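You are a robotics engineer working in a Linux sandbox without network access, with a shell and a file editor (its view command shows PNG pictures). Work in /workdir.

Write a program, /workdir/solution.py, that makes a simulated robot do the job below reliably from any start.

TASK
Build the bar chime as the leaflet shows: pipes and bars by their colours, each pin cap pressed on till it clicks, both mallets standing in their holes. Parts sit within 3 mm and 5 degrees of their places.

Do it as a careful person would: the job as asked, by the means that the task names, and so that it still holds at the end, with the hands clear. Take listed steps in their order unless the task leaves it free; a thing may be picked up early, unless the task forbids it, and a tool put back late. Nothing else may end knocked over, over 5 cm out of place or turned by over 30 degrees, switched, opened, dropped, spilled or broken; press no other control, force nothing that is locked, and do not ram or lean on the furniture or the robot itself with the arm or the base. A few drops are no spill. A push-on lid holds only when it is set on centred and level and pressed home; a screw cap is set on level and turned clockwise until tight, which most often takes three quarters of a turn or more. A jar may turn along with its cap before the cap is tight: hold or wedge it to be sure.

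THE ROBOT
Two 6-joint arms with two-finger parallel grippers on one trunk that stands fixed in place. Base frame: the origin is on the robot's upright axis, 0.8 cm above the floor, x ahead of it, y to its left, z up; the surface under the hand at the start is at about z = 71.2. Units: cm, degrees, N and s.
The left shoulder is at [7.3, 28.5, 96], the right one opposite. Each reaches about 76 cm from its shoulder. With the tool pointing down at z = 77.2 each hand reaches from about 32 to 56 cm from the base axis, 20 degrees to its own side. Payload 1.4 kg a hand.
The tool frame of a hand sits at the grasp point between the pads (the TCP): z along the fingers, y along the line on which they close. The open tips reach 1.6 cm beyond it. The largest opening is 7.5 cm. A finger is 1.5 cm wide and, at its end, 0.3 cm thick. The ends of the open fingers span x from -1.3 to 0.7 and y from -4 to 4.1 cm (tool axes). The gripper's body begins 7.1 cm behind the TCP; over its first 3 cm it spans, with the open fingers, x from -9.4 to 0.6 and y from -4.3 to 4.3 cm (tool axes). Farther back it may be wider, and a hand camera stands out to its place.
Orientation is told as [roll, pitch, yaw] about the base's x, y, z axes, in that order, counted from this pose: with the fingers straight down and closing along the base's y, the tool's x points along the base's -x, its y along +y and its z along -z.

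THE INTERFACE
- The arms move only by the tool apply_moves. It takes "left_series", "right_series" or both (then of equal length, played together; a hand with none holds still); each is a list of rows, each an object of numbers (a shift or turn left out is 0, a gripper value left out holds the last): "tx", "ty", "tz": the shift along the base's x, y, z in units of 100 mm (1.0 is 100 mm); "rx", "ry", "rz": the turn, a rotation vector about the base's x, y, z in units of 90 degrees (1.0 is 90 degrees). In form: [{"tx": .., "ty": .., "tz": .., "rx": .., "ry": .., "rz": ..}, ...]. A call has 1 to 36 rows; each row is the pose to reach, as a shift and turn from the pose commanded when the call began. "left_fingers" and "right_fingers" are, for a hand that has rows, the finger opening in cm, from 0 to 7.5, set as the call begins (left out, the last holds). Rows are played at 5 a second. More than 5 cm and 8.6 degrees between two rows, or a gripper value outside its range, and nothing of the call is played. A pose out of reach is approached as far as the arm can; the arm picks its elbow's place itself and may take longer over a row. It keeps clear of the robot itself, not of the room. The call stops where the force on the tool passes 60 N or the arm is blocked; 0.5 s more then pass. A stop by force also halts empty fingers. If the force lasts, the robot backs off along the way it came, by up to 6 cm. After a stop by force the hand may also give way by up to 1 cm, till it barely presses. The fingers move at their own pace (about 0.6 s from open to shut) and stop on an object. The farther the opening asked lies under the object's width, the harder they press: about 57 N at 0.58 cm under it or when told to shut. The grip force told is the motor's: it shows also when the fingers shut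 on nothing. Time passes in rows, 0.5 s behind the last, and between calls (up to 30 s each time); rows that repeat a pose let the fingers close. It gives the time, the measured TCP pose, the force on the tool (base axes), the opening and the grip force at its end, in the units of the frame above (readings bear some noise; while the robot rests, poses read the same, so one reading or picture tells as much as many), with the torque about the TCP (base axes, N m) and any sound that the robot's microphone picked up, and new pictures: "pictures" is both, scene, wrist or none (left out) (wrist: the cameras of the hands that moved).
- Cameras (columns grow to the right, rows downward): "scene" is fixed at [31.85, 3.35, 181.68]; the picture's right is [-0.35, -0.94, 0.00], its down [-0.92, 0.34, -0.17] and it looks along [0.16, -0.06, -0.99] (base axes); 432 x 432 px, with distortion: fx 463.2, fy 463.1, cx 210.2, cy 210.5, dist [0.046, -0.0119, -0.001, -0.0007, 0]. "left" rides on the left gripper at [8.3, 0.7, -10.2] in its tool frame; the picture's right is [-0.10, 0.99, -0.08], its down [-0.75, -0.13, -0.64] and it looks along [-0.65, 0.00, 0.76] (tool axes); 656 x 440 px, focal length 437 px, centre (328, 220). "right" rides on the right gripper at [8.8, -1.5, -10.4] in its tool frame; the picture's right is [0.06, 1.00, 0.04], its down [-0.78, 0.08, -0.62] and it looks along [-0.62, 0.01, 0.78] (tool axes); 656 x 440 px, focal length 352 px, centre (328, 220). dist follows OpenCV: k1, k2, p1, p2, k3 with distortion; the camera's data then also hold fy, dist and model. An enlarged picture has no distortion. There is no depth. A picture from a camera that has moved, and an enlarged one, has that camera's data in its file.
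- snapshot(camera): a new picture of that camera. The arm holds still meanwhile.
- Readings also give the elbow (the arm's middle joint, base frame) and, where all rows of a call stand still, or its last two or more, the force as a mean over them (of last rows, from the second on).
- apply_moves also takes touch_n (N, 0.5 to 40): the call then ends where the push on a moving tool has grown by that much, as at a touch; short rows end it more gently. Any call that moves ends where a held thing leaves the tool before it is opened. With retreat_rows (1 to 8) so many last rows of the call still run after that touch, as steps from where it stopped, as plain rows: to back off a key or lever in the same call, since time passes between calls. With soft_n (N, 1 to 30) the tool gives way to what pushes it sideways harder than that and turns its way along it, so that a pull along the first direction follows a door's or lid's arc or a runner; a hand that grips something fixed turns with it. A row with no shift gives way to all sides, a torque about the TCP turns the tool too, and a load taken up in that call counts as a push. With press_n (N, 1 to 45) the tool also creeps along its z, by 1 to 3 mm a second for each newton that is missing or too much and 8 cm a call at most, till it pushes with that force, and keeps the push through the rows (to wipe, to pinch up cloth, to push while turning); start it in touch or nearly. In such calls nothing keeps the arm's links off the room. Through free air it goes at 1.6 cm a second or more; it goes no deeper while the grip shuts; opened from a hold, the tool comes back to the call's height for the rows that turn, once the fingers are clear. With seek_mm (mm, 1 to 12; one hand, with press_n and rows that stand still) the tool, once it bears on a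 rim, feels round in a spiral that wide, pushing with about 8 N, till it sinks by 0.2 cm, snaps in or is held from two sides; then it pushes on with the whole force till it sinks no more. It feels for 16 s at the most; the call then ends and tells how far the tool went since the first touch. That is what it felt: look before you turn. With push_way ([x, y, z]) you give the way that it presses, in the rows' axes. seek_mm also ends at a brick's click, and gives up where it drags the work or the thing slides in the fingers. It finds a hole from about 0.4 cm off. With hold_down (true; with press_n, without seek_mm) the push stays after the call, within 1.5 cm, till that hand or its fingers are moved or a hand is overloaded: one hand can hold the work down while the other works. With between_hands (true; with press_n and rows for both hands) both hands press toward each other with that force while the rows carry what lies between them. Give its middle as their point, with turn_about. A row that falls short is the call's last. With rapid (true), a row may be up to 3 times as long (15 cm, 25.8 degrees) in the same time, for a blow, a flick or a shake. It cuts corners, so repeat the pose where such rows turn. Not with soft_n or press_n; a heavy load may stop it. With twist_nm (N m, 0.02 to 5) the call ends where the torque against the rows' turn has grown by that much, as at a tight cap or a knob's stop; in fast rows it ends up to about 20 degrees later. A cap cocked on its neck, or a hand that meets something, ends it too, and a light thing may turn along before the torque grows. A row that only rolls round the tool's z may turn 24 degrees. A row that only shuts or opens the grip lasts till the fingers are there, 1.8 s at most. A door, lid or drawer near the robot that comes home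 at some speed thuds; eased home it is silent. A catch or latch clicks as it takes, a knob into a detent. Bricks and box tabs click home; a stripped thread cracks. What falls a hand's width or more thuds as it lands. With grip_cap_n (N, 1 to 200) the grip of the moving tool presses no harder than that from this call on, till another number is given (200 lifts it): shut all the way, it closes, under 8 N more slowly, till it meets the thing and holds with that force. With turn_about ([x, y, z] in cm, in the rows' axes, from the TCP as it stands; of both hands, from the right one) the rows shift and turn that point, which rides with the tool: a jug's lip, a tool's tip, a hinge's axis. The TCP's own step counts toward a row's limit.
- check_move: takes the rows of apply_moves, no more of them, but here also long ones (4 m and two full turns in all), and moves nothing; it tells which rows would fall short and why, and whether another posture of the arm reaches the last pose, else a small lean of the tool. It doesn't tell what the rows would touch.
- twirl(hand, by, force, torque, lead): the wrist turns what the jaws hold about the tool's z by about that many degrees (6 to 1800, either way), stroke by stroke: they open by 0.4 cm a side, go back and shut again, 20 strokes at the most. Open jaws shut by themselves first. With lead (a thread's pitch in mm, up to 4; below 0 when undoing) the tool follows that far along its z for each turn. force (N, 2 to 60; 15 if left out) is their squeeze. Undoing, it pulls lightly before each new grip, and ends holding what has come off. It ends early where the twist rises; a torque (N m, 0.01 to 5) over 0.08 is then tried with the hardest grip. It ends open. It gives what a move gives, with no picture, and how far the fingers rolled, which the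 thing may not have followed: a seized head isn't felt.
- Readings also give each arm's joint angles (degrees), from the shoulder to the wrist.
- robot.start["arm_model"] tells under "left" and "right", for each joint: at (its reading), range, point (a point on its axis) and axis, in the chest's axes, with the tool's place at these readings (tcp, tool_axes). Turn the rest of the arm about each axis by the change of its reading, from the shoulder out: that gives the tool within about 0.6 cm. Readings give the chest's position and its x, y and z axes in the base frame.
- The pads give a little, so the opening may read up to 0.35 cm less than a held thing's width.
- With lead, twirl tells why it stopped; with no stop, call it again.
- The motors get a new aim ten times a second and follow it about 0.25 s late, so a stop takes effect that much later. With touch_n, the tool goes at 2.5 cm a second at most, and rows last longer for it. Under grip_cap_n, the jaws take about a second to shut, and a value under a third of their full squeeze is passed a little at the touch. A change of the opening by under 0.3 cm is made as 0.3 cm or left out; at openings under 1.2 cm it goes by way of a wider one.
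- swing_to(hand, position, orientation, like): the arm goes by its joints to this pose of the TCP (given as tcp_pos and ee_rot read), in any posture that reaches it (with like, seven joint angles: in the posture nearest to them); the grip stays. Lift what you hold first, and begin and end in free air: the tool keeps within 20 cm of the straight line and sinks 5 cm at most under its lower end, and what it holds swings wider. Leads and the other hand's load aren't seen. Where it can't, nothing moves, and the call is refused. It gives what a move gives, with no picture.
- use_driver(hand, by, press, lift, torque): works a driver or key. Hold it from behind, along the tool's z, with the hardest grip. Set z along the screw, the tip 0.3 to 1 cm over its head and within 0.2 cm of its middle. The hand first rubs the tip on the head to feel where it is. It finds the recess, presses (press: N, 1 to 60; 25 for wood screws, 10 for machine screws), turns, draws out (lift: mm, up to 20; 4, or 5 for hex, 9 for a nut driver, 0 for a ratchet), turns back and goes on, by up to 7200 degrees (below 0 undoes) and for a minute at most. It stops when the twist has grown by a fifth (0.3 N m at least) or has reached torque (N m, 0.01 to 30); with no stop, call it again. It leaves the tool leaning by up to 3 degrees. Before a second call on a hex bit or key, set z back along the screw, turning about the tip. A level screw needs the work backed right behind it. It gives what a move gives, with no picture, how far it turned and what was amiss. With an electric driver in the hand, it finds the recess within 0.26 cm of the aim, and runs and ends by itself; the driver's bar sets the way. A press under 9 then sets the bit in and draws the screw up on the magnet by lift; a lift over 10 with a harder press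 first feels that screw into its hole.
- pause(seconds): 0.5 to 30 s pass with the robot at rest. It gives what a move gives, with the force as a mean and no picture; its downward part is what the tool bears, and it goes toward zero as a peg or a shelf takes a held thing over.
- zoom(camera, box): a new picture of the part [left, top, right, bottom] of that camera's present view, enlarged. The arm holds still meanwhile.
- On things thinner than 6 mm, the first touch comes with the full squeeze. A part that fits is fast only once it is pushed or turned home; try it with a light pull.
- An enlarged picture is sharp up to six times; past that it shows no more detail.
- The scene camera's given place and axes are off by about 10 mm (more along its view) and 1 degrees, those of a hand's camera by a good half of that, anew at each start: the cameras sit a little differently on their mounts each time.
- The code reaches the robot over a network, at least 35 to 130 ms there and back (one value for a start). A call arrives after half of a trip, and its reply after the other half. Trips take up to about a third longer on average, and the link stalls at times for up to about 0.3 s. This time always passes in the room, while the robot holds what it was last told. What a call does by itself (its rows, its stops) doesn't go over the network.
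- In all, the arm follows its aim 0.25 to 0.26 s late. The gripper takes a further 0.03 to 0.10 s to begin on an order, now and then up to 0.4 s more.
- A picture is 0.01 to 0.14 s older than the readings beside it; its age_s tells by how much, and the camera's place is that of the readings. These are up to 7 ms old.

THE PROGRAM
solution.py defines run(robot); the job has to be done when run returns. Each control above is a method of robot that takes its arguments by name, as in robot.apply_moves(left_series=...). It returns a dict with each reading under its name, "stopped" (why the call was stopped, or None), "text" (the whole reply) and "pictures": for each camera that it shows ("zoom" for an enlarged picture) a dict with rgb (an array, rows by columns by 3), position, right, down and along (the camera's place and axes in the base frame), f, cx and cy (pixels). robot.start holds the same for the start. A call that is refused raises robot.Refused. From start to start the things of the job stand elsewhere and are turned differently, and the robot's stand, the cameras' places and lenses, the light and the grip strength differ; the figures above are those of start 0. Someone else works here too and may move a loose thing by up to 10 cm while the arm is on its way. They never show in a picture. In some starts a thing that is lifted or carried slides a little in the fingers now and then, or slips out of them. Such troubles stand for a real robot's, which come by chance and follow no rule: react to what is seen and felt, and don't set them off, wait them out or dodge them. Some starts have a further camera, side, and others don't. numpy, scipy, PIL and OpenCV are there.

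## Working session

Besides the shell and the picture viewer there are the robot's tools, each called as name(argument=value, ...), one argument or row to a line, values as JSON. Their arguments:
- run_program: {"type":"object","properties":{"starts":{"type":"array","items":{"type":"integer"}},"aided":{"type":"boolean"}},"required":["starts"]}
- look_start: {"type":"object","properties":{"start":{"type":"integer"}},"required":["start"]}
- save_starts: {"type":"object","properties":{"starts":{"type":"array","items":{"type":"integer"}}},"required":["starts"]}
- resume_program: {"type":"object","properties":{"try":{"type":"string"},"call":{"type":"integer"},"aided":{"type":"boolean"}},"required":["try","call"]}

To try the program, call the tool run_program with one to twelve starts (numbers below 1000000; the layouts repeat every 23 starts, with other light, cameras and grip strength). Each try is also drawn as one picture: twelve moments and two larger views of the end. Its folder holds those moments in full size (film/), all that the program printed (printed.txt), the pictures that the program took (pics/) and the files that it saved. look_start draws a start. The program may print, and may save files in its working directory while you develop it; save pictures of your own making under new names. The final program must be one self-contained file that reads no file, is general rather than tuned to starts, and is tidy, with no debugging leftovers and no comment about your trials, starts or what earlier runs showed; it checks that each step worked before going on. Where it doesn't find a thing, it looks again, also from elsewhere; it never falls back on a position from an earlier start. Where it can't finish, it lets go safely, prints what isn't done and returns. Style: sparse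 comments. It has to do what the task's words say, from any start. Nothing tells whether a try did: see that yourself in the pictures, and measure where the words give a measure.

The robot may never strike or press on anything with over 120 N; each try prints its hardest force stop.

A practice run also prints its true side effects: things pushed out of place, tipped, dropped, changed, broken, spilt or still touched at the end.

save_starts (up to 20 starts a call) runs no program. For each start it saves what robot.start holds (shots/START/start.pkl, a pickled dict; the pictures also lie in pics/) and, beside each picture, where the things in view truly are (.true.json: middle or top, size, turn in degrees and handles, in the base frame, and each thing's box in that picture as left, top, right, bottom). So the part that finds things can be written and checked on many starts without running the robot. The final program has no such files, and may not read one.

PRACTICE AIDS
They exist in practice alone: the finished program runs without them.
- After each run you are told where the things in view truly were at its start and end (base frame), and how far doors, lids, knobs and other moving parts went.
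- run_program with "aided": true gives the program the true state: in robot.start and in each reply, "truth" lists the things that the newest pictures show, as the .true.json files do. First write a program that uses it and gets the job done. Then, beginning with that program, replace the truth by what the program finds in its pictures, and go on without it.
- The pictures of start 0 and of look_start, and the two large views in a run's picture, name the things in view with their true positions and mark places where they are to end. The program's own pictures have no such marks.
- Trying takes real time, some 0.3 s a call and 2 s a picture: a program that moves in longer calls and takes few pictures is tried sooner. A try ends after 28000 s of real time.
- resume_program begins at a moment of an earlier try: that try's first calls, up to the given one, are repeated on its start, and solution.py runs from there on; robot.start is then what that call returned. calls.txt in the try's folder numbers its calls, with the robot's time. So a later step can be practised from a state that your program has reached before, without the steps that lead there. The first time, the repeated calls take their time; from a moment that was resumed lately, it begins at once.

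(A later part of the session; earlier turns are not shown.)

```bash
cd /workdir && cat src/5_plan.py src/6_eyes.py src/7_job.py
```

```text
# ---------------------------------------------------------------- planning

SLACK, RISE, CLEAR = 0.55, 3.2, 1.3
Move = namedtuple("Move", "arm grip pick place target")


class Planner:
    """Chooses grips, ways and viewpoints that the arms reach without touching anything."""

    def __init__(self, bench, arms):
        self.bench, self.arms, self.margin = bench, arms, 0.0

    def other(self, arm):
        return self.arms[arm is self.arms[0]]

    def apart(self, arm, spheres, others):
        """The least gap between an arm's spheres and the other arm at any of the poses others."""
        other = self.other(arm)
        centres, radii = other.spheres(np.array(others), other.width)
        few = (radii > 1) | (np.arange(len(radii)) % 6 == 0)
        mine = (spheres[1] > 1) | (np.arange(len(spheres[1])) % 6 == 0)
        own = spheres[0][..., mine, :]
        gaps = cdist(own.reshape(-1, 3), centres[:, few].reshape(-1, 3)) - np.tile(radii[few], len(others))
        return (gaps.min(1).reshape(own.shape[:-1]) - spheres[1][mine]).min(-1)

    def clearance(self, arm, T, width, most=2.0):
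        spheres, other = arm.spheres(T, width), self.other(arm)
        things = self.bench.gaps(*spheres, arm.load, most + self.margin).min(-1)
        return np.minimum(things, self.apart(arm, spheres, [other.true(other.aim)]) - 2) - self.margin

    def way_out(self, arm, T, width):
        """The lowest pose straight over T that is well clear of things."""
        poses = np.array([raised(T, h) for h in np.arange(0, 14, 0.5)])
        poses = poses[:max(np.argmax(np.r_[arm.leeway(poses) < 0.5, True]), 1)]
        gaps = self.clearance(arm, poses, width)
        gaps = gaps[:np.argmax(np.r_[gaps < min(gaps[0], 0.3) - 0.2, True])]
        return poses[np.argmax(np.minimum(gaps, CLEAR))]

    def route(self, arm, goal, width):
        """Rows from the arm's present aim to goal."""
        start = arm.true(arm.aim)
        ends = [self.way_out(arm, T, width) for T in (start, goal)]
        first, last = arm.inverse(np.array(ends))
        bases = arm.forward([first, last, (first + last) / 2])
        lifted = arm.inverse(np.array([raised(T, h) for T in bases for h in (0, 3, 6, 10, 15, 21)]))
        drawn_in = [(heading, *posture, *wrist) for heading, *_ in lifted[::6]
                    for posture in ((0, 90, 55), (-35, 125, 65), (-20, 80, 50)) for wrist in (first[4:], last[4:])]
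        tipped = [q - (0, angle, 0, 0, 0, 0) for q in lifted[[0, 1, 6, 7, 12]] for angle in (8, 18, 32)]
        stops = arm.forward(np.vstack([lifted, drawn_in, tipped]))
        stops = stops[arm.leeway(stops) > 0.5]
        stops = np.concatenate([ends, stops[self.clearance(arm, stops, width) > CLEAR]])
        q, places = arm.inverse(stops), stops[:, :3, 3]
        lengths = cdist(places, places) + 0.25 * cdist(q, q) + 6
        least = self.clearance(arm, stops[:2], width) - 0.15

        @functools.cache
        def free(a, b):
            T = arm.forward(np.linspace(q[a], q[b], int(lengths[a, b] / 1.2)))
            needed = np.minimum((least + 0.1 * cdist(T[:, :3, 3], places[:2])).min(1), CLEAR)
            return (self.clearance(arm, T, width) > needed).all()

        while True:
            before, path = dijkstra(lengths, indices=1, return_predecessors=True)[1], [0]
            if before[0] < 0:
                raise Trouble(f"no free way for the {arm.side} arm")
            while path[-1] != 1:
                path.append(before[path[-1]])
            blocked = next((leg for leg in zip(path, path[1:]) if not free(*leg)), None)
            if blocked is None:
                break
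            lengths[blocked[::-1]] = 0
        rows = arm.line(start, ends[0], 1.5) if ends[0][2, 3] > start[2, 3] else []
        for a, b in zip(path, path[1:]):
            rows += arm.sweep(stops[a], stops[b])
        return rows + (arm.line(ends[1], goal, 1.5) if ends[1][2, 3] > goal[2, 3] else [])

    def berth(self, arm, eye=None):
        """The folded pose that is farthest from the other arm, or that hides the least from a camera at eye."""
        headings = np.arange(30, -91, -10)
        poses = arm.forward([(heading, *FOLDED) for heading in headings])
        centres, radii = arm.spheres(poses, 7.5)
        merit = np.minimum.accumulate(self.bench.room.gaps(centres, radii, 2 + self.margin).min(-1))
        if eye is not None:
            ahead = (centres - eye) @ unit(self.bench.area() - eye).T
            merit -= (np.sum((centres - eye) ** 2, -1)[..., None] - ahead ** 2 < (radii[:, None] + 2) ** 2).any(1).mean(1)
        return poses[np.argmax(merit - np.abs(headings + 30) / 1e4)]

    def viewpoints(self, arm, point, distances, elevations):
        """Free tool poses from which the hand's camera looks at point."""
        poses = []
        for distance, elevation, yaw in itertools.product(distances, elevations, range(-120, 121, 12)):
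            R = facing(yaw, 63 - elevation)
            eye = point - distance * facing(yaw, 90 - elevation)[:, 2]
            poses.append(pose(eye - R @ arm.mount[:3, 3], R))
        poses = np.array(poses)
        poses = poses[arm.leeway(poses) > 5]
        room = self.bench.gaps(*arm.spheres(poses, 7.5), None, 4 + self.margin).min(-1)
        return poses[room > 3 + self.margin]

    def lookout(self, holder, T, point):
        """A pose from which the other hand sees point from the side while the holder goes down to T, or None."""
        arm = self.other(holder)
        poses = self.viewpoints(arm, point, (24, 30, 37, 45, 54, 64), (14, 22, 32, 45))
        if len(poses):
            poses = poses[self.apart(arm, arm.spheres(poses, 7.5), [T, raised(holder.T, 2)]) > 4.5]
        if not len(poses):
            return None
        eyes = (poses @ arm.mount)[:, :3, 3]
        ring = point + [(x, y, 0.6) for x in (-0.5, 0.5) for y in (-0.5, 0.5)]
        lines = np.linspace(ring, eyes[:, None], 70, axis=2)[:, :, 3:]
        blockers = self.bench.bodies(holder.load) + [holder.hand()]
        seen = np.all([body.gaps(lines, 0.0, 1).min(-1) > 0.1 for body in blockers], axis=0).mean(1)
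        sideways = np.abs(unit(eyes - point) @ T[:3, 1])
        stretch = np.linalg.norm(poses[:, :3, 3] - arm.base, axis=1)
        travel = np.linalg.norm(poses[:, :3, 3] - arm.T[:3, 3], axis=1)
        distance = np.linalg.norm(eyes - point, axis=1)
        return poses[np.argmax(3 * seen + 3 * np.minimum(sideways, 0.8) - (2 * stretch + 2 * distance + travel) / 100)]

    def stances(self, part, T, rise):
        """For each arm and grip: the cost of holding the part at T and the best tool pose for it."""
        tools = np.array([spun(T, angle) for angle in part.spins])[:, None] @ part.grips
        costs, chosen = [], []
        for arm in self.arms:
            leeway = np.minimum(arm.leeway(tools), arm.leeway(raised(tools, rise)))
            q = arm.joints(tools)
            cost = (np.maximum(9 - leeway, 0) / 6) ** 2 + ((q[..., 4] - 90) / 70) ** 2 + (q[..., 5] / 120) ** 2
            cost[(leeway < 1) | (tools[..., 2, 2] > 0.1)] = np.inf
            for height, weight in ((0, 2), (rise / 2, 1), (rise, 1)):
                possible = np.isfinite(cost)
                spheres = arm.spheres(raised(tools[possible], height), part.width + 2 * SLACK, loaded=False)
                gaps = self.bench.gaps(*spheres, part, 1.0)
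                tight = np.sum((1 - gaps) ** 2 + 25 * np.maximum(0.1 - gaps, 0), -1)
                cost[possible] += np.where(gaps.min(-1) > -0.2, weight * tight, np.inf)
            costs.append(cost.min(0))
            chosen.append(tools[cost.argmin(0), np.arange(len(part.grips))])
        return np.array(costs), np.array(chosen)

    def stopovers(self, part, rests, count):
        """Free spots on the mat, near both arms, where the part can be put down and gripped anew."""
        bench = self.bench
        points = carry(bench.T, [(x, y, bench.mat_z - bench.deck_z)
                                 for x in np.arange(-22, 6, 1.5) for y in np.arange(-39, 40, 1.5)])
        points = points[bench.off_mat(points) < -2]
        far = cdist(points[:, :2], [arm.base[:2] for arm in self.arms]).max(1)
        spots = []
        for R, height in rests:
            centres = points[:, None] + part.spheres[:, :3] @ R.T + UP * height
            level = centres * [1, 1, 0] + UP * (bench.mat_z + 0.5)
            things = [b for b in bench.bodies(part) if b not in (bench.board, bench.room)]
            things.append(Body(bench.board.solids[1:], bench.T))
            room = np.min([b.gaps(level, part.spheres[:, 3], 4.0).min(-1) for b in things], axis=0)
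            merit = np.where((room > 1) & (bench.off_mat(centres).max(-1) < 0), room - far / 4, -np.inf)
            for _ in range(count):
                best = merit.argmax()
                if np.isfinite(merit[best]):
                    spots.append(pose(points[best] + UP * height, R))
                    merit[np.linalg.norm(points - points[best], axis=1) < 5] = -np.inf
        return spots

    def next_move(self, part):
        """The first move of the cheapest way to the part's seat, by stopovers if need be."""
        seat = raised(self.bench.T @ part.seat, part.drop)
        places = [part.T, seat]
        tables = [self.stances(part, part.T, self.bench.rise(part)), self.stances(part, seat, part.entry - part.drop + 2.6)]
        for rests, count, enough in ((part.rests[:0], 0, 7), (part.set_downs[:1], 5, 16), (part.set_downs[1:], 2, 0)):
            spots = self.stopovers(part, rests, count)
            places += spots
            tables += [self.stances(part, T, RISE) for T in spots]
            costs = np.array([cost for cost, _ in tables])
            legs = costs[:, None] + costs[None] + part.grip_costs + 1.5
            total, before = dijkstra(legs.min((2, 3)), indices=1, return_predecessors=True)
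            if total[0] < enough:
                break
        if not np.isfinite(total[0]):
            raise Trouble(f"no grip reaches the {part.name}")
        then = before[0]
        side, grip = np.unravel_index(legs[0, then].argmin(), costs.shape[1:])
        return Move(self.arms[side], part.grips[grip], tables[0][1][side, grip], tables[then][1][side, grip],
                    None if then == 1 else places[then])


# ---------------------------------------------------------------- looking

class Eyes:
    """Takes the pictures, calibrates arms and cameras against the frame, and keeps the bench up to date."""

    def __init__(self, robot):
        self.robot = robot
        self.arms = [Arm(robot, "left"), Arm(robot, "right")]
        self.bench = self.plan = self.scene = None
        self.watching = False

    def set_bench(self, T, s):
        self.bench = Bench(T, s)
        self.plan = Planner(self.bench, self.arms)

    def picture(self, camera):
        return View(self.robot.snapshot(camera=camera)["pictures"][camera])

    def enlarged(self, camera, box):
        return View(self.robot.zoom(camera=camera, box=[int(round(edge)) for edge in box])["pictures"]["zoom"])

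    def close_up(self, camera, T, point, span):
        """A picture about span (cm) high round point, from the camera at T."""
        whole = View(self.robot.start["pictures"][camera])
        whole.T = T
        half = whole.size / 2 * np.clip(span * whole.scale(point) / whole.size[1], 1 / 6, 1)
        middle = np.clip(whole.project(point), half, whole.size - half)
        view = self.enlarged(camera, np.r_[middle - half, middle + half]) if half[1] < 0.45 * whole.size[1] \
            else self.picture(camera)
        view.T = T
        return view

    def look(self, arm, point=UP, span=1e6):
        return self.close_up(arm.side, arm.T @ arm.mount, point, span)

    def hands(self):
        return [arm.hand() for arm in self.arms]

    def travel(self, arm, T, width=None):
        arm.run(self.plan.route(arm, T, max(width or 0, arm.width)), width)

    def park(self, arm, eye=None):
        T = self.plan.berth(arm, eye)
        if np.abs(offset(T, arm.T)).max() > 4:
            self.travel(arm, T)

    def reach(self, arm, T, width=None):
        """Travels to T, after the other arm has made way if it has to."""
        other = self.plan.other(arm)
        way = arm.forward(np.linspace(arm.inverse(arm.T), arm.inverse(T), 8))
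        if self.plan.apart(other, other.spheres(other.T, 7.5), [*way, raised(T, -6)]) < 6:
            self.park(other)
        self.travel(arm, T, width)

    def find_bench(self):
        """The frame's rough pose and size, from the fixed cameras."""
        for camera in [name for name in ("scene", "side", "scene") if name in self.robot.start["pictures"]]:
            view = self.picture(camera)
            frame = Body(frame_solids(1), find_frame(view)[1])
            view = self.close_up(camera, view.told, frame.T[:3, 3], 36)
            aim_roughly(view, frame, [], 20, (-2, 0, 2), (-0.04, 0, 0.04))
            edge_sets, _ = refine([Unknown([view], loose((2, 2, 5), 2))], lambda: [Edges(view, frame, [])], (8, 5, 3, 2))
            if support(edge_sets)[0] > 0.55:
                T, eye = view.told @ inv(view.T) @ frame.T, view.told[:3, 3]
                s = (eye[2] - ROUGH_DECK_Z) / (eye[2] - T[2, 3])
                return self.set_bench(pose(eye + s * (T[:3, 3] - eye), turn(UP * rotvec(T)[2])), s)
        raise Trouble("the frame is not to be seen")

    def fit_mount(self, arm, shots):
        """Finds where the camera sits on the hand, from the fingers in its pictures."""
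        pairs = [(view, Body(hand_solids(width), pose())) for view, width, _ in shots]
        views, fits = [view for view, _ in pairs], []
        for first, hand in pairs[:3]:
            first.T = views[0].T = arm.mount
            mount = Unknown(views, loose((0.4, 0.4, 0.6), 0.35))
            aim_roughly(first, hand, [], 48, zooms=np.linspace(-0.1, 0.1, 5))
            mount.put(first.T)
            edge_sets, _ = refine([mount], lambda: [Edges(view, body, []) for view, body in pairs], (12, 8, 5, 3, 2))
            fits.append((support(edge_sets)[0], mount.T))
        share, T = max(fits, key=lambda f: f[0])
        if share < 0.6:
            raise Trouble(f"the {arm.side} fingers are not to be seen")
        arm.mount = T

    def sight_frame(self, arm):
        """Looks at the frame from different postures; gives their joint readings and the frame as the hand saw it."""
        bench, shots, sightings = self.bench, [], []
        poses = np.concatenate([self.plan.viewpoints(arm, carry(bench.T, (-3, y, 0)), (20, 27, 35, 44), (20, 33, 47, 62))
                                for y in (-8, 0, 8)])
        poses = poses[self.plan.clearance(arm, poses, 7.5, 3) > 2.9]
        postures = arm.inverse(poses) * [1.5, 1, 1, 1, 1, 0.7]
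        chosen = [cdist(postures, postures).sum(1).argmin()]
        for _ in range(6):
            chosen.append((cdist(postures, postures[chosen]).min(1) - 2 * poses[:, 2, 3]).argmax())
        for width in (7.5, 4.5, 6, 3, 1.5, 2.2, 3.8):
            k = min(chosen, key=lambda k: np.abs(arm.inverse(poses[k]) - arm.inverse(arm.T)).max())
            chosen.remove(k)
            self.travel(arm, poses[k], width)
            arm.fingers(width)
            shots.append((self.look(arm), arm.width, arm.read))
        self.fit_mount(arm, shots)
        for view, width, read in shots:
            view.T, hand = arm.true(read) @ arm.mount, Body(hand_solids(width), arm.true(read))
            camera = Unknown([view], loose(2, 3))
            aim_roughly(view, bench.frame, [hand], 110, (-6, -3, 0, 3, 6), np.linspace(-0.1, 0.1, 5))

            def edges():
                hand.T = view.T @ inv(arm.mount)
                return [Edges(view, bench.frame, [hand, bench.board])]

            share, count = support(refine([camera], edges, (12, 8, 5, 3, 2))[0])
            if share > 0.65 and count > 400:
                sightings.append((arm, arm.inverse(read), inv(view.T) @ bench.T))
        if len(sightings) < 4:
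            raise Trouble(f"the {arm.side} hand doesn't see the frame")
        return sightings

    def calibrate(self):
        """Fits the joint zeros and the frame's pose and size to what the hands see."""
        sightings, rough = [], self.bench
        self.plan.margin = 2.0
        for arm in self.arms:
            sightings += self.sight_frame(arm)
            self.park(arm)

        def errors(x):
            frame, found = nudged(rough.T, np.r_[x[:3], 0, 0, x[3]]), [x[5:] / 1.7, x[4:5] / 0.05]
            for arm, q, seen in sightings:
                zero = x[5:].reshape(2, 6)[self.arms.index(arm)]
                T = arm.forward(q + zero + sag(q)) @ arm.mount @ pose(seen[:3, 3] * (1 + x[4]), seen[:3, :3])
                found.append(offset(T, frame) / [0.1, 0.1, 0.1, 0.2, 0.2, 0.2])
            return np.concatenate(found)

        x = least_squares(errors, np.zeros(17), loss="soft_l1", f_scale=2).x
        self.arms[0].zero, self.arms[1].zero = x[5:].reshape(2, 6)
        self.set_bench(nudged(rough.T, np.r_[x[:3], 0, 0, x[3]]), rough.s * (1 + x[4]))

    def overview(self):
        """The scene camera's picture, sharpened over the work area and lined up with the frame."""
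        bench, view = self.bench, self.picture("scene")
        area = view.project(bench.area())
        n = int(np.ceil(12 / view.scale(bench.T[:3, 3])))
        side = view.size // n
        cells = np.unique((area[view.inside(area)] // side).clip(0, n - 1), axis=0)
        view.sharpen([self.enlarged("scene", np.r_[corner, corner + side + 4])
                      for corner in (cells * side - 2).clip(0, view.size - side - 4)])
        if self.scene is None:
            aim_roughly(view, bench.frame, [], 90, (-3, 0, 3), (-0.03, 0, 0.03))
            refine([Unknown([view], loose(3, 3))], lambda: [Edges(view, bench.frame, [bench.board])], (10, 6, 3, 2))
            refine([Unknown([view], loose(1, 1))],
                   lambda: [Edges(view, body, bench.bodies()) for body in (bench.frame, bench.board)], (4, 2, 2))
            self.scene = view.T
        view.T = self.scene
        return view

    def survey(self):
        """Finds all loose parts afresh: from above, and with the hands' cameras where some are still missing."""
        bench = self.bench
        for arm in self.arms:
            self.park(arm, np.array(self.robot.start["pictures"]["scene"]["position"]))
        view = self.overview()
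        for part in bench.parts:
            if not part.done:
                part.T = None
        bench.unseen, unseen = [], bench.unseen
        bench.search(view)

    def locate(self, arm, part):
        """Finds a loose part with the hand's camera, about where it is thought to lie."""
        view = self.look(arm, part.T[:3, 3], 4 + 2.5 * np.linalg.norm(part.high - part.low))
        guesses = [part.T]
        if isinstance(part, Cap):
            guesses = self.bench.resting(view, part, view.project(part.T[:3, 3]), part.rests)
        found = self.bench.best_fit(view, part, guesses, 1.0, self.hands())
        if not found:
            raise Trouble(f"the {part.name} is not where it was")
        part.T = found[1]

    def sight(self, arm, part, point, spread):
        """Measures a part over the frame from this hand and from the side; gives how well it fits."""
        bench, hands, other = self.bench, self.hands(), self.plan.other(arm)
        hand, bodies = hands[self.arms.index(arm)], bench.bodies() + hands
        middle, span = (point + part.T[:3, 3]) / 2, 7.5 + 0.9 * np.max(part.high - part.low)
        views = [self.look(arm, middle, span)]
        if self.watching:
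            views.append(self.look(other, middle, span))
        if not self.watching or isinstance(part, Mallet):
            views.append(self.close_up("scene", self.scene, middle, span + 8))

        def edges(*subjects):
            hand.T = views[0].T @ inv(arm.mount)
            return [Edges(view, body, bodies, limit=500) for body in subjects for view in views]

        cameras = [Unknown([view], loose(0.2, 0.4)) for view in views]
        for view in views:
            aim_roughly(view, bench.frame, bodies, 0.5 * view.scale(point))
        refine(cameras, lambda: edges(bench.frame), (6, 3))
        if arm.load:
            part.T = hand.T @ arm.hold
        edge_sets, self.C = refine([Unknown([part], spread)] + cameras, lambda: edges(part, bench.frame), (10, 7, 4, 3, 2))
        arm.hold = inv(hand.T) @ part.T
        self.Es = edge_sets
        return support(edge_sets[:len(views)])[0]


# ---------------------------------------------------------------- the job

class Job(Eyes):
    def pick(self, move, part):
        arm, opening = move.arm, part.width + 2 * SLACK
        self.reach(arm, raised(move.pick, RISE), opening)
        arm.fingers(opening)
        self.locate(arm, part)
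        planned = move.pick @ inv(move.grip)
        part.T = min((spun(part.T, angle) for angle in part.spins), key=lambda T: np.abs(offset(T, planned)[3:]).sum())
        T = part.T @ move.grip
        arm.dip(T, 2.4, -0.15)
        arm.fingers(0)
        if abs(arm.width - part.width) > 0.5:
            raise Trouble(f"the {part.name} is not in the fingers")
        hold = inv(arm.T) @ part.T
        arm.load, arm.hold = part, nudged(hold, np.r_[0, -hold[1, 3], 0, swing(hold[:3, 1], (0, 1, 0))])
        arm.glide(raised(T, self.bench.rise(part)))

    def gauge(self, arm, point):
        """The held part's pose in the tool's axes, with what the arm is off by here."""
        part, axes = arm.load, block_diag(arm.T[:3, :3], arm.T[:3, :3])
        part.T = arm.T @ arm.hold
        if self.sight(arm, part, point, axes @ loose((0.3, 0.15, 0.3), (2, 4, 2)) @ axes.T) < 0.4:
            raise Trouble(f"the {part.name} is not to be seen in the fingers")
        return inv(arm.T) @ part.T

    def insert(self, move, part):
        """Brings the held part into its hole or onto its pins."""
        arm, seat = move.arm, move.place @ inv(move.grip)
        rim = raised(seat, part.entry - part.drop)
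        foot = (0, 0, -part.length)
        point, lags = carry(rim, foot), []
        self.reach(arm, raised(rim, 2.6) @ inv(arm.hold))
        part.T = raised(rim, 1.5)
        lookout = self.plan.lookout(arm, move.place, point)
        self.watching = lookout is not None
        if self.watching:
            self.travel(self.plan.other(arm), lookout)
        T = rim @ inv(arm.hold)
        for attempt in range(8):
            lags += arm.dip(T, 2.6, 1.5, carry(arm.hold, foot))
            T = pose(-np.mean(lags, axis=0)) @ rim @ inv(self.gauge(arm, point))
            arm.dip(T, 1.2, -1.0)
            self.gauge(arm, point)
            if carry(part.T, foot)[2] < point[2] - 0.2:
                return T
        raise Trouble(f"the {part.name} doesn't go in")

    def release(self, arm):
        part, arm.load = arm.load, None
        arm.fingers(part.width + 2 * SLACK)
        arm.glide(raised(arm.T, RISE))
```

```bash
cd /workdir && for f in hook dv ed m1 m2 m3 p2 u1 u2 u3; do echo "#### $f"; cat dev/$f.py; done; ls runs
```

```text
#### hook


# ---- dev hooks
import pickle as _pk, time as _time, traceback as _tb
np.set_printoptions(precision=2,suppress=True,linewidth=200)
class Rec:
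    """Records replies (without pixels) for offline replay."""
    def __init__(s,robot): s.first=0; s.r=robot; s.start=robot.start; s.Refused=robot.Refused; s.log=[]; s.keep('start',{},robot.start); s.t0=_time.time()
    def keep(s,name,kw,r):
        s.log.append((name,{k:v for k,v in kw.items() if 'series' not in k},{**r,'pictures':{c:{k:v for k,v in p.items() if k!='rgb'} for c,p in r.get('pictures',{}).items()}}))
    def __getattr__(s,name):
        def f(**kw):
            r=getattr(s.r,name)(**kw); s.keep(name,kw,r)
            if 'leant' in r.get('text',''): print('LEANT',len(s.log)-1,extra(r))
            return r
        return f
    def save(s): _pk.dump(s.log,open('rec.pkl','wb'))
def run(robot):
    global REC
    REC=Rec(robot)
    try: main(REC)
    except Exception: print(_tb.format_exc())
    REC.save(); print('calls',len(REC.log),'real',round(_time.time()-REC.t0),'cpu',round(_time.process_time()),'MB',__import__('resource').getrusage(0).ru_maxrss//1000)

def state(J):
    return dict(call=len(REC.log)-1+getattr(REC,'first',0),F=J.bench.T,s=J.bench.s,scene=J.scene,tints=getattr(J,'tints',None),
        parts=[(p.T,p.done,p.seat) for p in J.bench.parts],
        arms=[(a.zero,a.mount,a.aim,a.hold,a.load and J.bench.parts.index(a.load)) for a in J.arms])
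def keep(J,name,**more):
    S=state(J); S.update(more); _pk.dump(S,open(f'st_{name}.pkl','wb')); print('kept',name,'call',S['call'])
def restore(robot,d,name):
    S=_pk.load(open(f'{d}/st_{name}.pkl','rb')); now=robot.start; robot.first=S['call']
    robot.start=_pk.load(open(f"/workdir/shots/{d.split('start')[-1]}/start.pkl",'rb'))
    J=Job(robot); J.set_bench(S['F'],S['s']); J.scene=S['scene']; J.bench.unseen=[]
    if S.get('tints'): J.tints=S['tints']
    for p,v in zip(J.bench.parts,S['parts']): p.T,p.done,p.seat=v
    if 'left_tcp_pos' not in now: now=robot.pause(seconds=0.5)
    for a,v in zip(J.arms,S['arms']):
        a.zero,a.mount,a.aim,a.hold,k=v; a.load=None if k is None else J.bench.parts[k]; a.note(now)
    return J,S
def extra(r): return [l for l in r['text'].split('\n') if not l.startswith(('left_','right_','chest','time_s')) and 'joints allow' not in l]
def overlay(name,Es):
    views=list(dict.fromkeys(E.view for E in Es)); ims=[]
    for v in views:
        im=np.clip(v.rgb,0,255).astype(np.uint8).copy()
        for E in Es:
            if E.view is v:
                ok=(E.weight>.25)&(np.abs(E.errors())<1.5)
                for p,o in zip(E.pixels(),ok): cv2.circle(im,tuple(int(x) for x in np.round(p*16)),9,(0,255,255) if o else (255,0,255),-1,cv2.LINE_AA,4)
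        ims.append(cv2.resize(im,(int(im.shape[1]*440/im.shape[0]),440)))
    cv2.imwrite(name+'.png',np.hstack(ims)[...,::-1])

def now(): return len(REC.log)-1+REC.first
def wrap(cls,name):
    def deco(f):
        old=getattr(cls,name); setattr(cls,name,lambda *a,**k:f(old,*a,**k))
    return deco
@wrap(Job,'sight')
def _(old,J,arm,part,point,spread):
    h=arm.hold; r=old(J,arm,part,point,spread); overlay(f'o{now():03d}',J.Es); f=(0,0,-part.length)
    print('   sight',now(),[round(E.support(),2) for E in J.Es],'foot',carry(part.T,f)-point,'lean',np.degrees(part.T[:2,2]).round(1),'dhold',offset(arm.hold,h).round(1) if arm.load else '','lag',carry(arm.T@arm.hold,f)-carry(arm.true(arm.aim)@arm.hold,f))
    return r
@wrap(Job,'pick')
def _(old,J,move,part):
    k=int(np.abs(part.grips-move.grip).sum((1,2)).argmin()); T0=part.T
    print(now(),part.name,move.arm.side,list(itertools.product(part.tilts,part.shifts,part.bites))[k],'relay' if move.target is not None else '',move.arm.reply['time_s'])
    _pk.dump(state(J),open(f'st_{now()}.pkl','wb')); r=old(J,move,part)
    if move.arm.load: print('   moved',(part.T-T0)[:3,3],'width',round(move.arm.width-part.width,2),'hold',offset(move.arm.hold,inv(move.grip)))
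    return r
@wrap(Arm,'dip')
def _(old,a,*k):
    r=old(a,*k); print('   dip',k[1:3],*r); return r
#### dv
from lib import *
import lib,pickle,time,json,sys
from mont import mont
np.set_printoptions(precision=2,suppress=True,linewidth=190)
def draw(v,Es,sc=1,corner=(0,0),size=None):
    corner=np.array(corner,float); size=tuple(int(x) for x in (v.size*sc if size is None else size))
    im=np.clip(cv2.warpAffine(v.rgb,np.c_[np.eye(2)*sc,-corner*sc],size,flags=cv2.INTER_CUBIC),0,255).astype(np.uint8)
    for E in Es:
        if E.view is not v: continue
        if not hasattr(E,'weight'): E.match(2)
        ok=(E.weight>.25)&(np.abs(E.errors())<1.5)
        for p,o in zip(E.pixels(),ok):
            cv2.circle(im,tuple(int(x) for x in np.round((p-corner)*sc*16)),10,(0,255,255) if o else (255,0,255),-1,cv2.LINE_AA,4)
    return im
def crop(v,Es,p,half=100,sc=3):
    return draw(v,Es,sc,v.project(p)-half/sc,(2*half,2*half))
from PIL import Image
import glob
class Replay:
    class Refused(Exception): pass
    def __init__(s,d):
        s.d=d; s.log=pickle.load(open(d+'/rec.pkl','rb')); s.k=0; s.start=s.get()
    def get(s):
        r=dict(s.log[s.k][2]); r['pictures']={c:{**p,'rgb':np.array(Image.open(f'{s.d}/pics/{s.k:03d}_{c}.png').convert('RGB'))} for c,p in r['pictures'].items()}; s.k+=1; return r
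    def __getattr__(s,name):
        def f(**kw):
            if name=='apply_moves':
                if s.k<len(s.log) and s.log[s.k][0]==name: return s.get()
                return next(l[2] for l in s.log[s.k-1::-1] if 'left_tcp_pos' in l[2])
            while s.log[s.k][0]=='apply_moves': print('skip',s.k); s.k+=1
            return s.get()
        return f
class Fake:
    """Ideal arms, no pictures."""
    def __init__(s,i): s.start=pickle.load(open(f'/workdir/shots/{i}/start.pkl','rb')); s.rows=0
def fake_play(a,reads,fingers=None,**o):
    for A,B in zip([a.aim]+reads,reads):
        d=offset(B,A); assert np.linalg.norm(d[:3])<5 and np.linalg.norm(d[3:])<8.6,d
    a.robot.rows+=len(reads); a.aim=a.read=reads[-1]; a.width=fingers or a.width
def truth(i):
    t=json.load(open(f'/workdir/shots/{i}/pics/000_scene.true.json')); return t['things'] if isinstance(t,dict) and 'things' in t else t
def true_job(i):
    O=pickle.load(open('/workdir/dev/cal7.pkl','rb'))[i]
    J=Job(Fake(i))
    for a in J.arms: a.fold()
    J.set_bench(O['F'],O['s']); B=J.bench; B.unseen=[]; ms=list(B.mallets); cs=list(B.caps)
    for t in truth(i):
        n=t['name']; m=np.array(t['centre'],float)
        if 'pipe' in n: p=B.pipes[COLOURS.index(n.split()[0])]; p.T=pose((*m[:2],B.mat_z+p.length))
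        elif 'bar' in n: p=B.bars[COLOURS.index(n.split()[0])]; p.T=pose((*m[:2],B.mat_z+RAIL*B.s+p.length),turn((0,0,t['yaw']+90)))
        elif 'mallet' in n: p=ms.pop(); p.T=pose((*m[:2],B.mat_z+p.length))
        elif 'cap' in n: p=cs.pop(); p.T=pose((*m[:2],B.mat_z+p.length-MAT*B.s*(B.off_mat(m)>0)))
    for p,xy in zip(cs,((-26,-28),(-28,-36),(-24,-33),(-24,-40))): p.T=pose(carry(B.T,(*xy,-9.12*B.s+p.length)))
    for p,s in zip(sorted(B.caps,key=lambda p:-p.T[1,3])+sorted(B.mallets,key=lambda p:-p.T[1,3]),B.pins+B.holes): p.seat=s
    return J
#### ed
def sub(f,a,b,n=1):
    f='/workdir/'+f; s=open(f).read(); assert s.count(a)>=1,(f,a); open(f,'w').write(s.replace(a,b,n))
def between(f,a,b,new):
    f='/workdir/'+f; s=open(f).read(); i=s.index(a); j=s.index(b,i+1) if b else len(s); open(f,'w').write(s[:i]+new+s[j:])
#### m1
def main(robot):
    J=Eyes(robot)
    for a in J.arms: a.fold()
    J.find_bench(); J.calibrate(); J.survey()
    print(J.bench.T[:3,3],J.bench.s,[p.name for p in J.bench.parts if p.T is None])
#### m2
def main(robot):
    J,S=restore(robot,'/workdir/runs/015_start9','122'); B=J.bench
    part=B.caps[2]
    move=J.plan.next_move(part); arm=move.arm; seat=move.place@inv(move.grip)
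    J.pick(move,part); T=J.insert(move,part)
    keep(J,'cap',T=T,seat=seat); D=[]
    for d in (1.5,2.2,3,4):
        st=arm.play(arm.line(arm.true(arm.aim),raised(T,-d),0.5)+[arm.forward(arm.joints(raised(T,-d)))]*4); r=arm.reply
        print(d,st,extra(r),r['left_mean force'],r['left_torque'],arm.inverse(arm.aim)-arm.inverse(arm.read))
        J.gauge(arm,carry(seat,(0,0,-part.length)))
        D.append((arm.aim,arm.read,r['left_mean force'],r['left_torque']))
    _pk.dump(D,open('D.pkl','wb'))
#### m3
def main(robot):
    J,S=restore(robot,'/workdir/runs/016_start9','cap'); B=J.bench; arm=J.arms[0]; part=arm.load; T,seat=S['T'],S['seat']; J.watching=True
    T=raised(T,-0.9); q=arm.joints(T)
    sink=(arm.forward(q)[2,3]-arm.forward(q+np.eye(6))[:,2,3])
    for F in (8,14,20,26,32,38,0):
        G=q+F*sink*32.8/np.array([80,80,80,10,10,10]); rows=arm.rows(np.linspace(arm.inverse(arm.aim),G,12),0.7 if F else 2)
        st=arm.play(rows+rows[-1:]*3); r=arm.reply; f=np.array(r.get('left_mean force',r['left_force']))
        print(F,st,r.get('heard'),f,r['left_torque'],offset(arm.T,T),G-arm.inverse(arm.read))
        if F in (14,26,0): J.sight(arm,part,carry(seat,(0,0,-part.length)),loose(.2,3))
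        if st: break
    J.release(arm); J.sight(arm,part,carry(seat,(0,0,-part.length)),loose(.2,3))
#### p2
from dv import *
Arm.play=fake_play
def desc(m,part):
    k=int(np.abs(part.grips-m.grip).sum((1,2)).argmin()); t,s,b=list(itertools.product(part.tilts,part.shifts,part.bites))[k]
    return f"{m.arm.side[0]}{t}"+(f"s{s}" if s else '')+('b' if b!=part.bites[0] else '')
for i in eval(sys.argv[1]):
    t0=time.time(); J=true_job(i); B=J.bench; P=J.plan; out=[]
    for part in B.parts:
        d=[]
        try:
            for _ in range(5):
                m=P.next_move(part); a=m.arm; w=P.other(a); d.append(desc(m,part))
                target=m.place@inv(m.grip); point=carry(target,(0,0,part.entry-part.drop-part.length))
                J.reach(a,raised(m.pick,RISE),part.width+2*SLACK); a.glide(m.pick); a.load,a.hold=part,inv(m.grip); a.width=part.width
                a.glide(raised(m.pick,B.rise(part))); d[-1]+='.'
                J.reach(a,raised(m.place,part.entry-part.drop+1 if m.target is None else 2)); d[-1]=d[-1][:-1]; part.T=a.T@a.hold
                if m.target is None:
                    L=P.lookout(a,m.place,point)
                    if L is None: d[-1]+='?'
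                    else: J.travel(w,L); e=(L@w.mount)[:3,3]-point; d[-1]+=f'({abs(unit(e)@m.place[:3,1]):.1f})'
                a.glide(m.place); a.load=None; part.T=target; a.width=part.width+2*SLACK; a.glide(raised(m.place,RISE))
                if m.target is None: break
        except Trouble as e:
            d.append(str(e))
            for a in J.arms: a.load=None; a.aim=a.read=a.forward([0,*FOLDED])
        part.T=B.T@part.seat; part.done=True; out.append('>'.join(d))
    print(i,' | '.join(' '.join(out[a:b]) for a,b in ((0,6),(6,12),(12,18),(18,20))),J.robot.rows,round(time.time()-t0))
#### u1
from dv import *
OUT=pickle.load(open('cal7.pkl','rb')); SV=pickle.load(open('sv7.pkl','rb')); ims=[]
for i,o in OUT.items():
    if len(sys.argv)>1 and str(i) not in sys.argv[1:]: continue
    t0=time.time()
    L=pickle.load(open(f'../runs/007_start{i}/log.pkl','rb')); v=View(L[0]['pic']); v.sharpen([View(e['pic']) for e in L[2:7]]); v.T=SV[i]
    B=Bench(o['F'],o['s']); B.unseen=[]; B.search(v)
    tr=json.load(open(f'../shots/{i}/pics/000_scene.true.json'))['things']; out=[]
    for p in B.parts:
        if p.T is None: out.append('MISSING '+p.name); continue
        c=carry(p.T,(p.low+p.high)/2); E=Edges(v,p,B.bodies(),3); E.match(2)
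        d=min([np.linalg.norm(c-t['centre']) for t in tr if set(p.name.split())<=set(t['name'].split())]+[99])
        out.append(f"{p.name[0]}{E.support()*100:.0f}"+(f'/{100*likeness(v,p,B.bodies(p)):.0f}' if isinstance(p,Cap) else f'!{d:.1f}' if d>3 else '')+(f'^{np.degrees(np.arccos(p.T[2,2])):.0f}' if p.T[2,2]<.999 else ''))
        if isinstance(p,Cap): ims.append(crop(v,[E],p.T[:3,3],60))
    print(i,f'{time.time()-t0:.0f}s',*out)
mont(ims,12)
#### u2
from dv import *
OUT=pickle.load(open('cal7.pkl','rb')); SV=pickle.load(open('sv7.pkl','rb')); ims=[]
for i in(2,):
    o=OUT[i]
    L=pickle.load(open(f'../runs/007_start{i}/log.pkl','rb')); v=View(L[0]['pic']); v.sharpen([View(e['pic']) for e in L[2:7]]); v.T=SV[i]
    B=Bench(o['F'],o['s']); B.unseen=[]
    import cProfile,pstats; cProfile.run('B.search(v)','/tmp/p'); pstats.Stats('/tmp/p').sort_stats('cumtime').print_stats(14)
    for m,s in zip(B.mallets,B.stands): m.T=B.T@s; print(B.room_for(m,m.T))
    ims.append(crop(v,[Edges(v,p,B.bodies(),3) for p in B.parts if p.T is not None],carry(B.T,(-12,0,-8)),600,1.05))
mont(ims,1)
#### u3
from dv import *
import resource
Arm.play=fake_play
OUT=pickle.load(open('cal7.pkl','rb'))
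class Stop(Exception): pass
def stop(*a): raise Stop
for i in range(12):
    t0=time.time(); J=Eyes(Fake(i)); J.look=lambda a:0; J.fit_mount=stop
    for a in J.arms: a.fold()
    J.set_bench(OUT[i]['F'],OUT[i]['s']); J.plan.margin=2
    c=[float(J.bench.room.gaps(*a.spheres(a.T,7.5),20).min().round(1)) for a in J.arms]
    for a in J.arms:
        try: J.sight_frame(a)
        except Stop: J.park(a)
    print(i,c,[a.inverse(a.T)[0].round() for a in J.arms],J.robot.rows,round(time.time()-t0,1),resource.getrusage(0).ru_maxrss//1000)
002_start1
003_start0
004_start0
005_start0
006_start0
007_start0
007_start1
007_start10
007_start11
007_start2
007_start3
007_start4
007_start5
007_start6
007_start7
007_start8
007_start9
008_start0
008_start1
008_start10
008_start11
008_start2
008_start3
008_start4
008_start5
008_start6
008_start7
008_start8
008_start9
009_start0
009_start7
010_start9
011_start9
012_start9
013_start9
014_start9
015_start9
016_start9
017_start9
018_start9
019_start9
```

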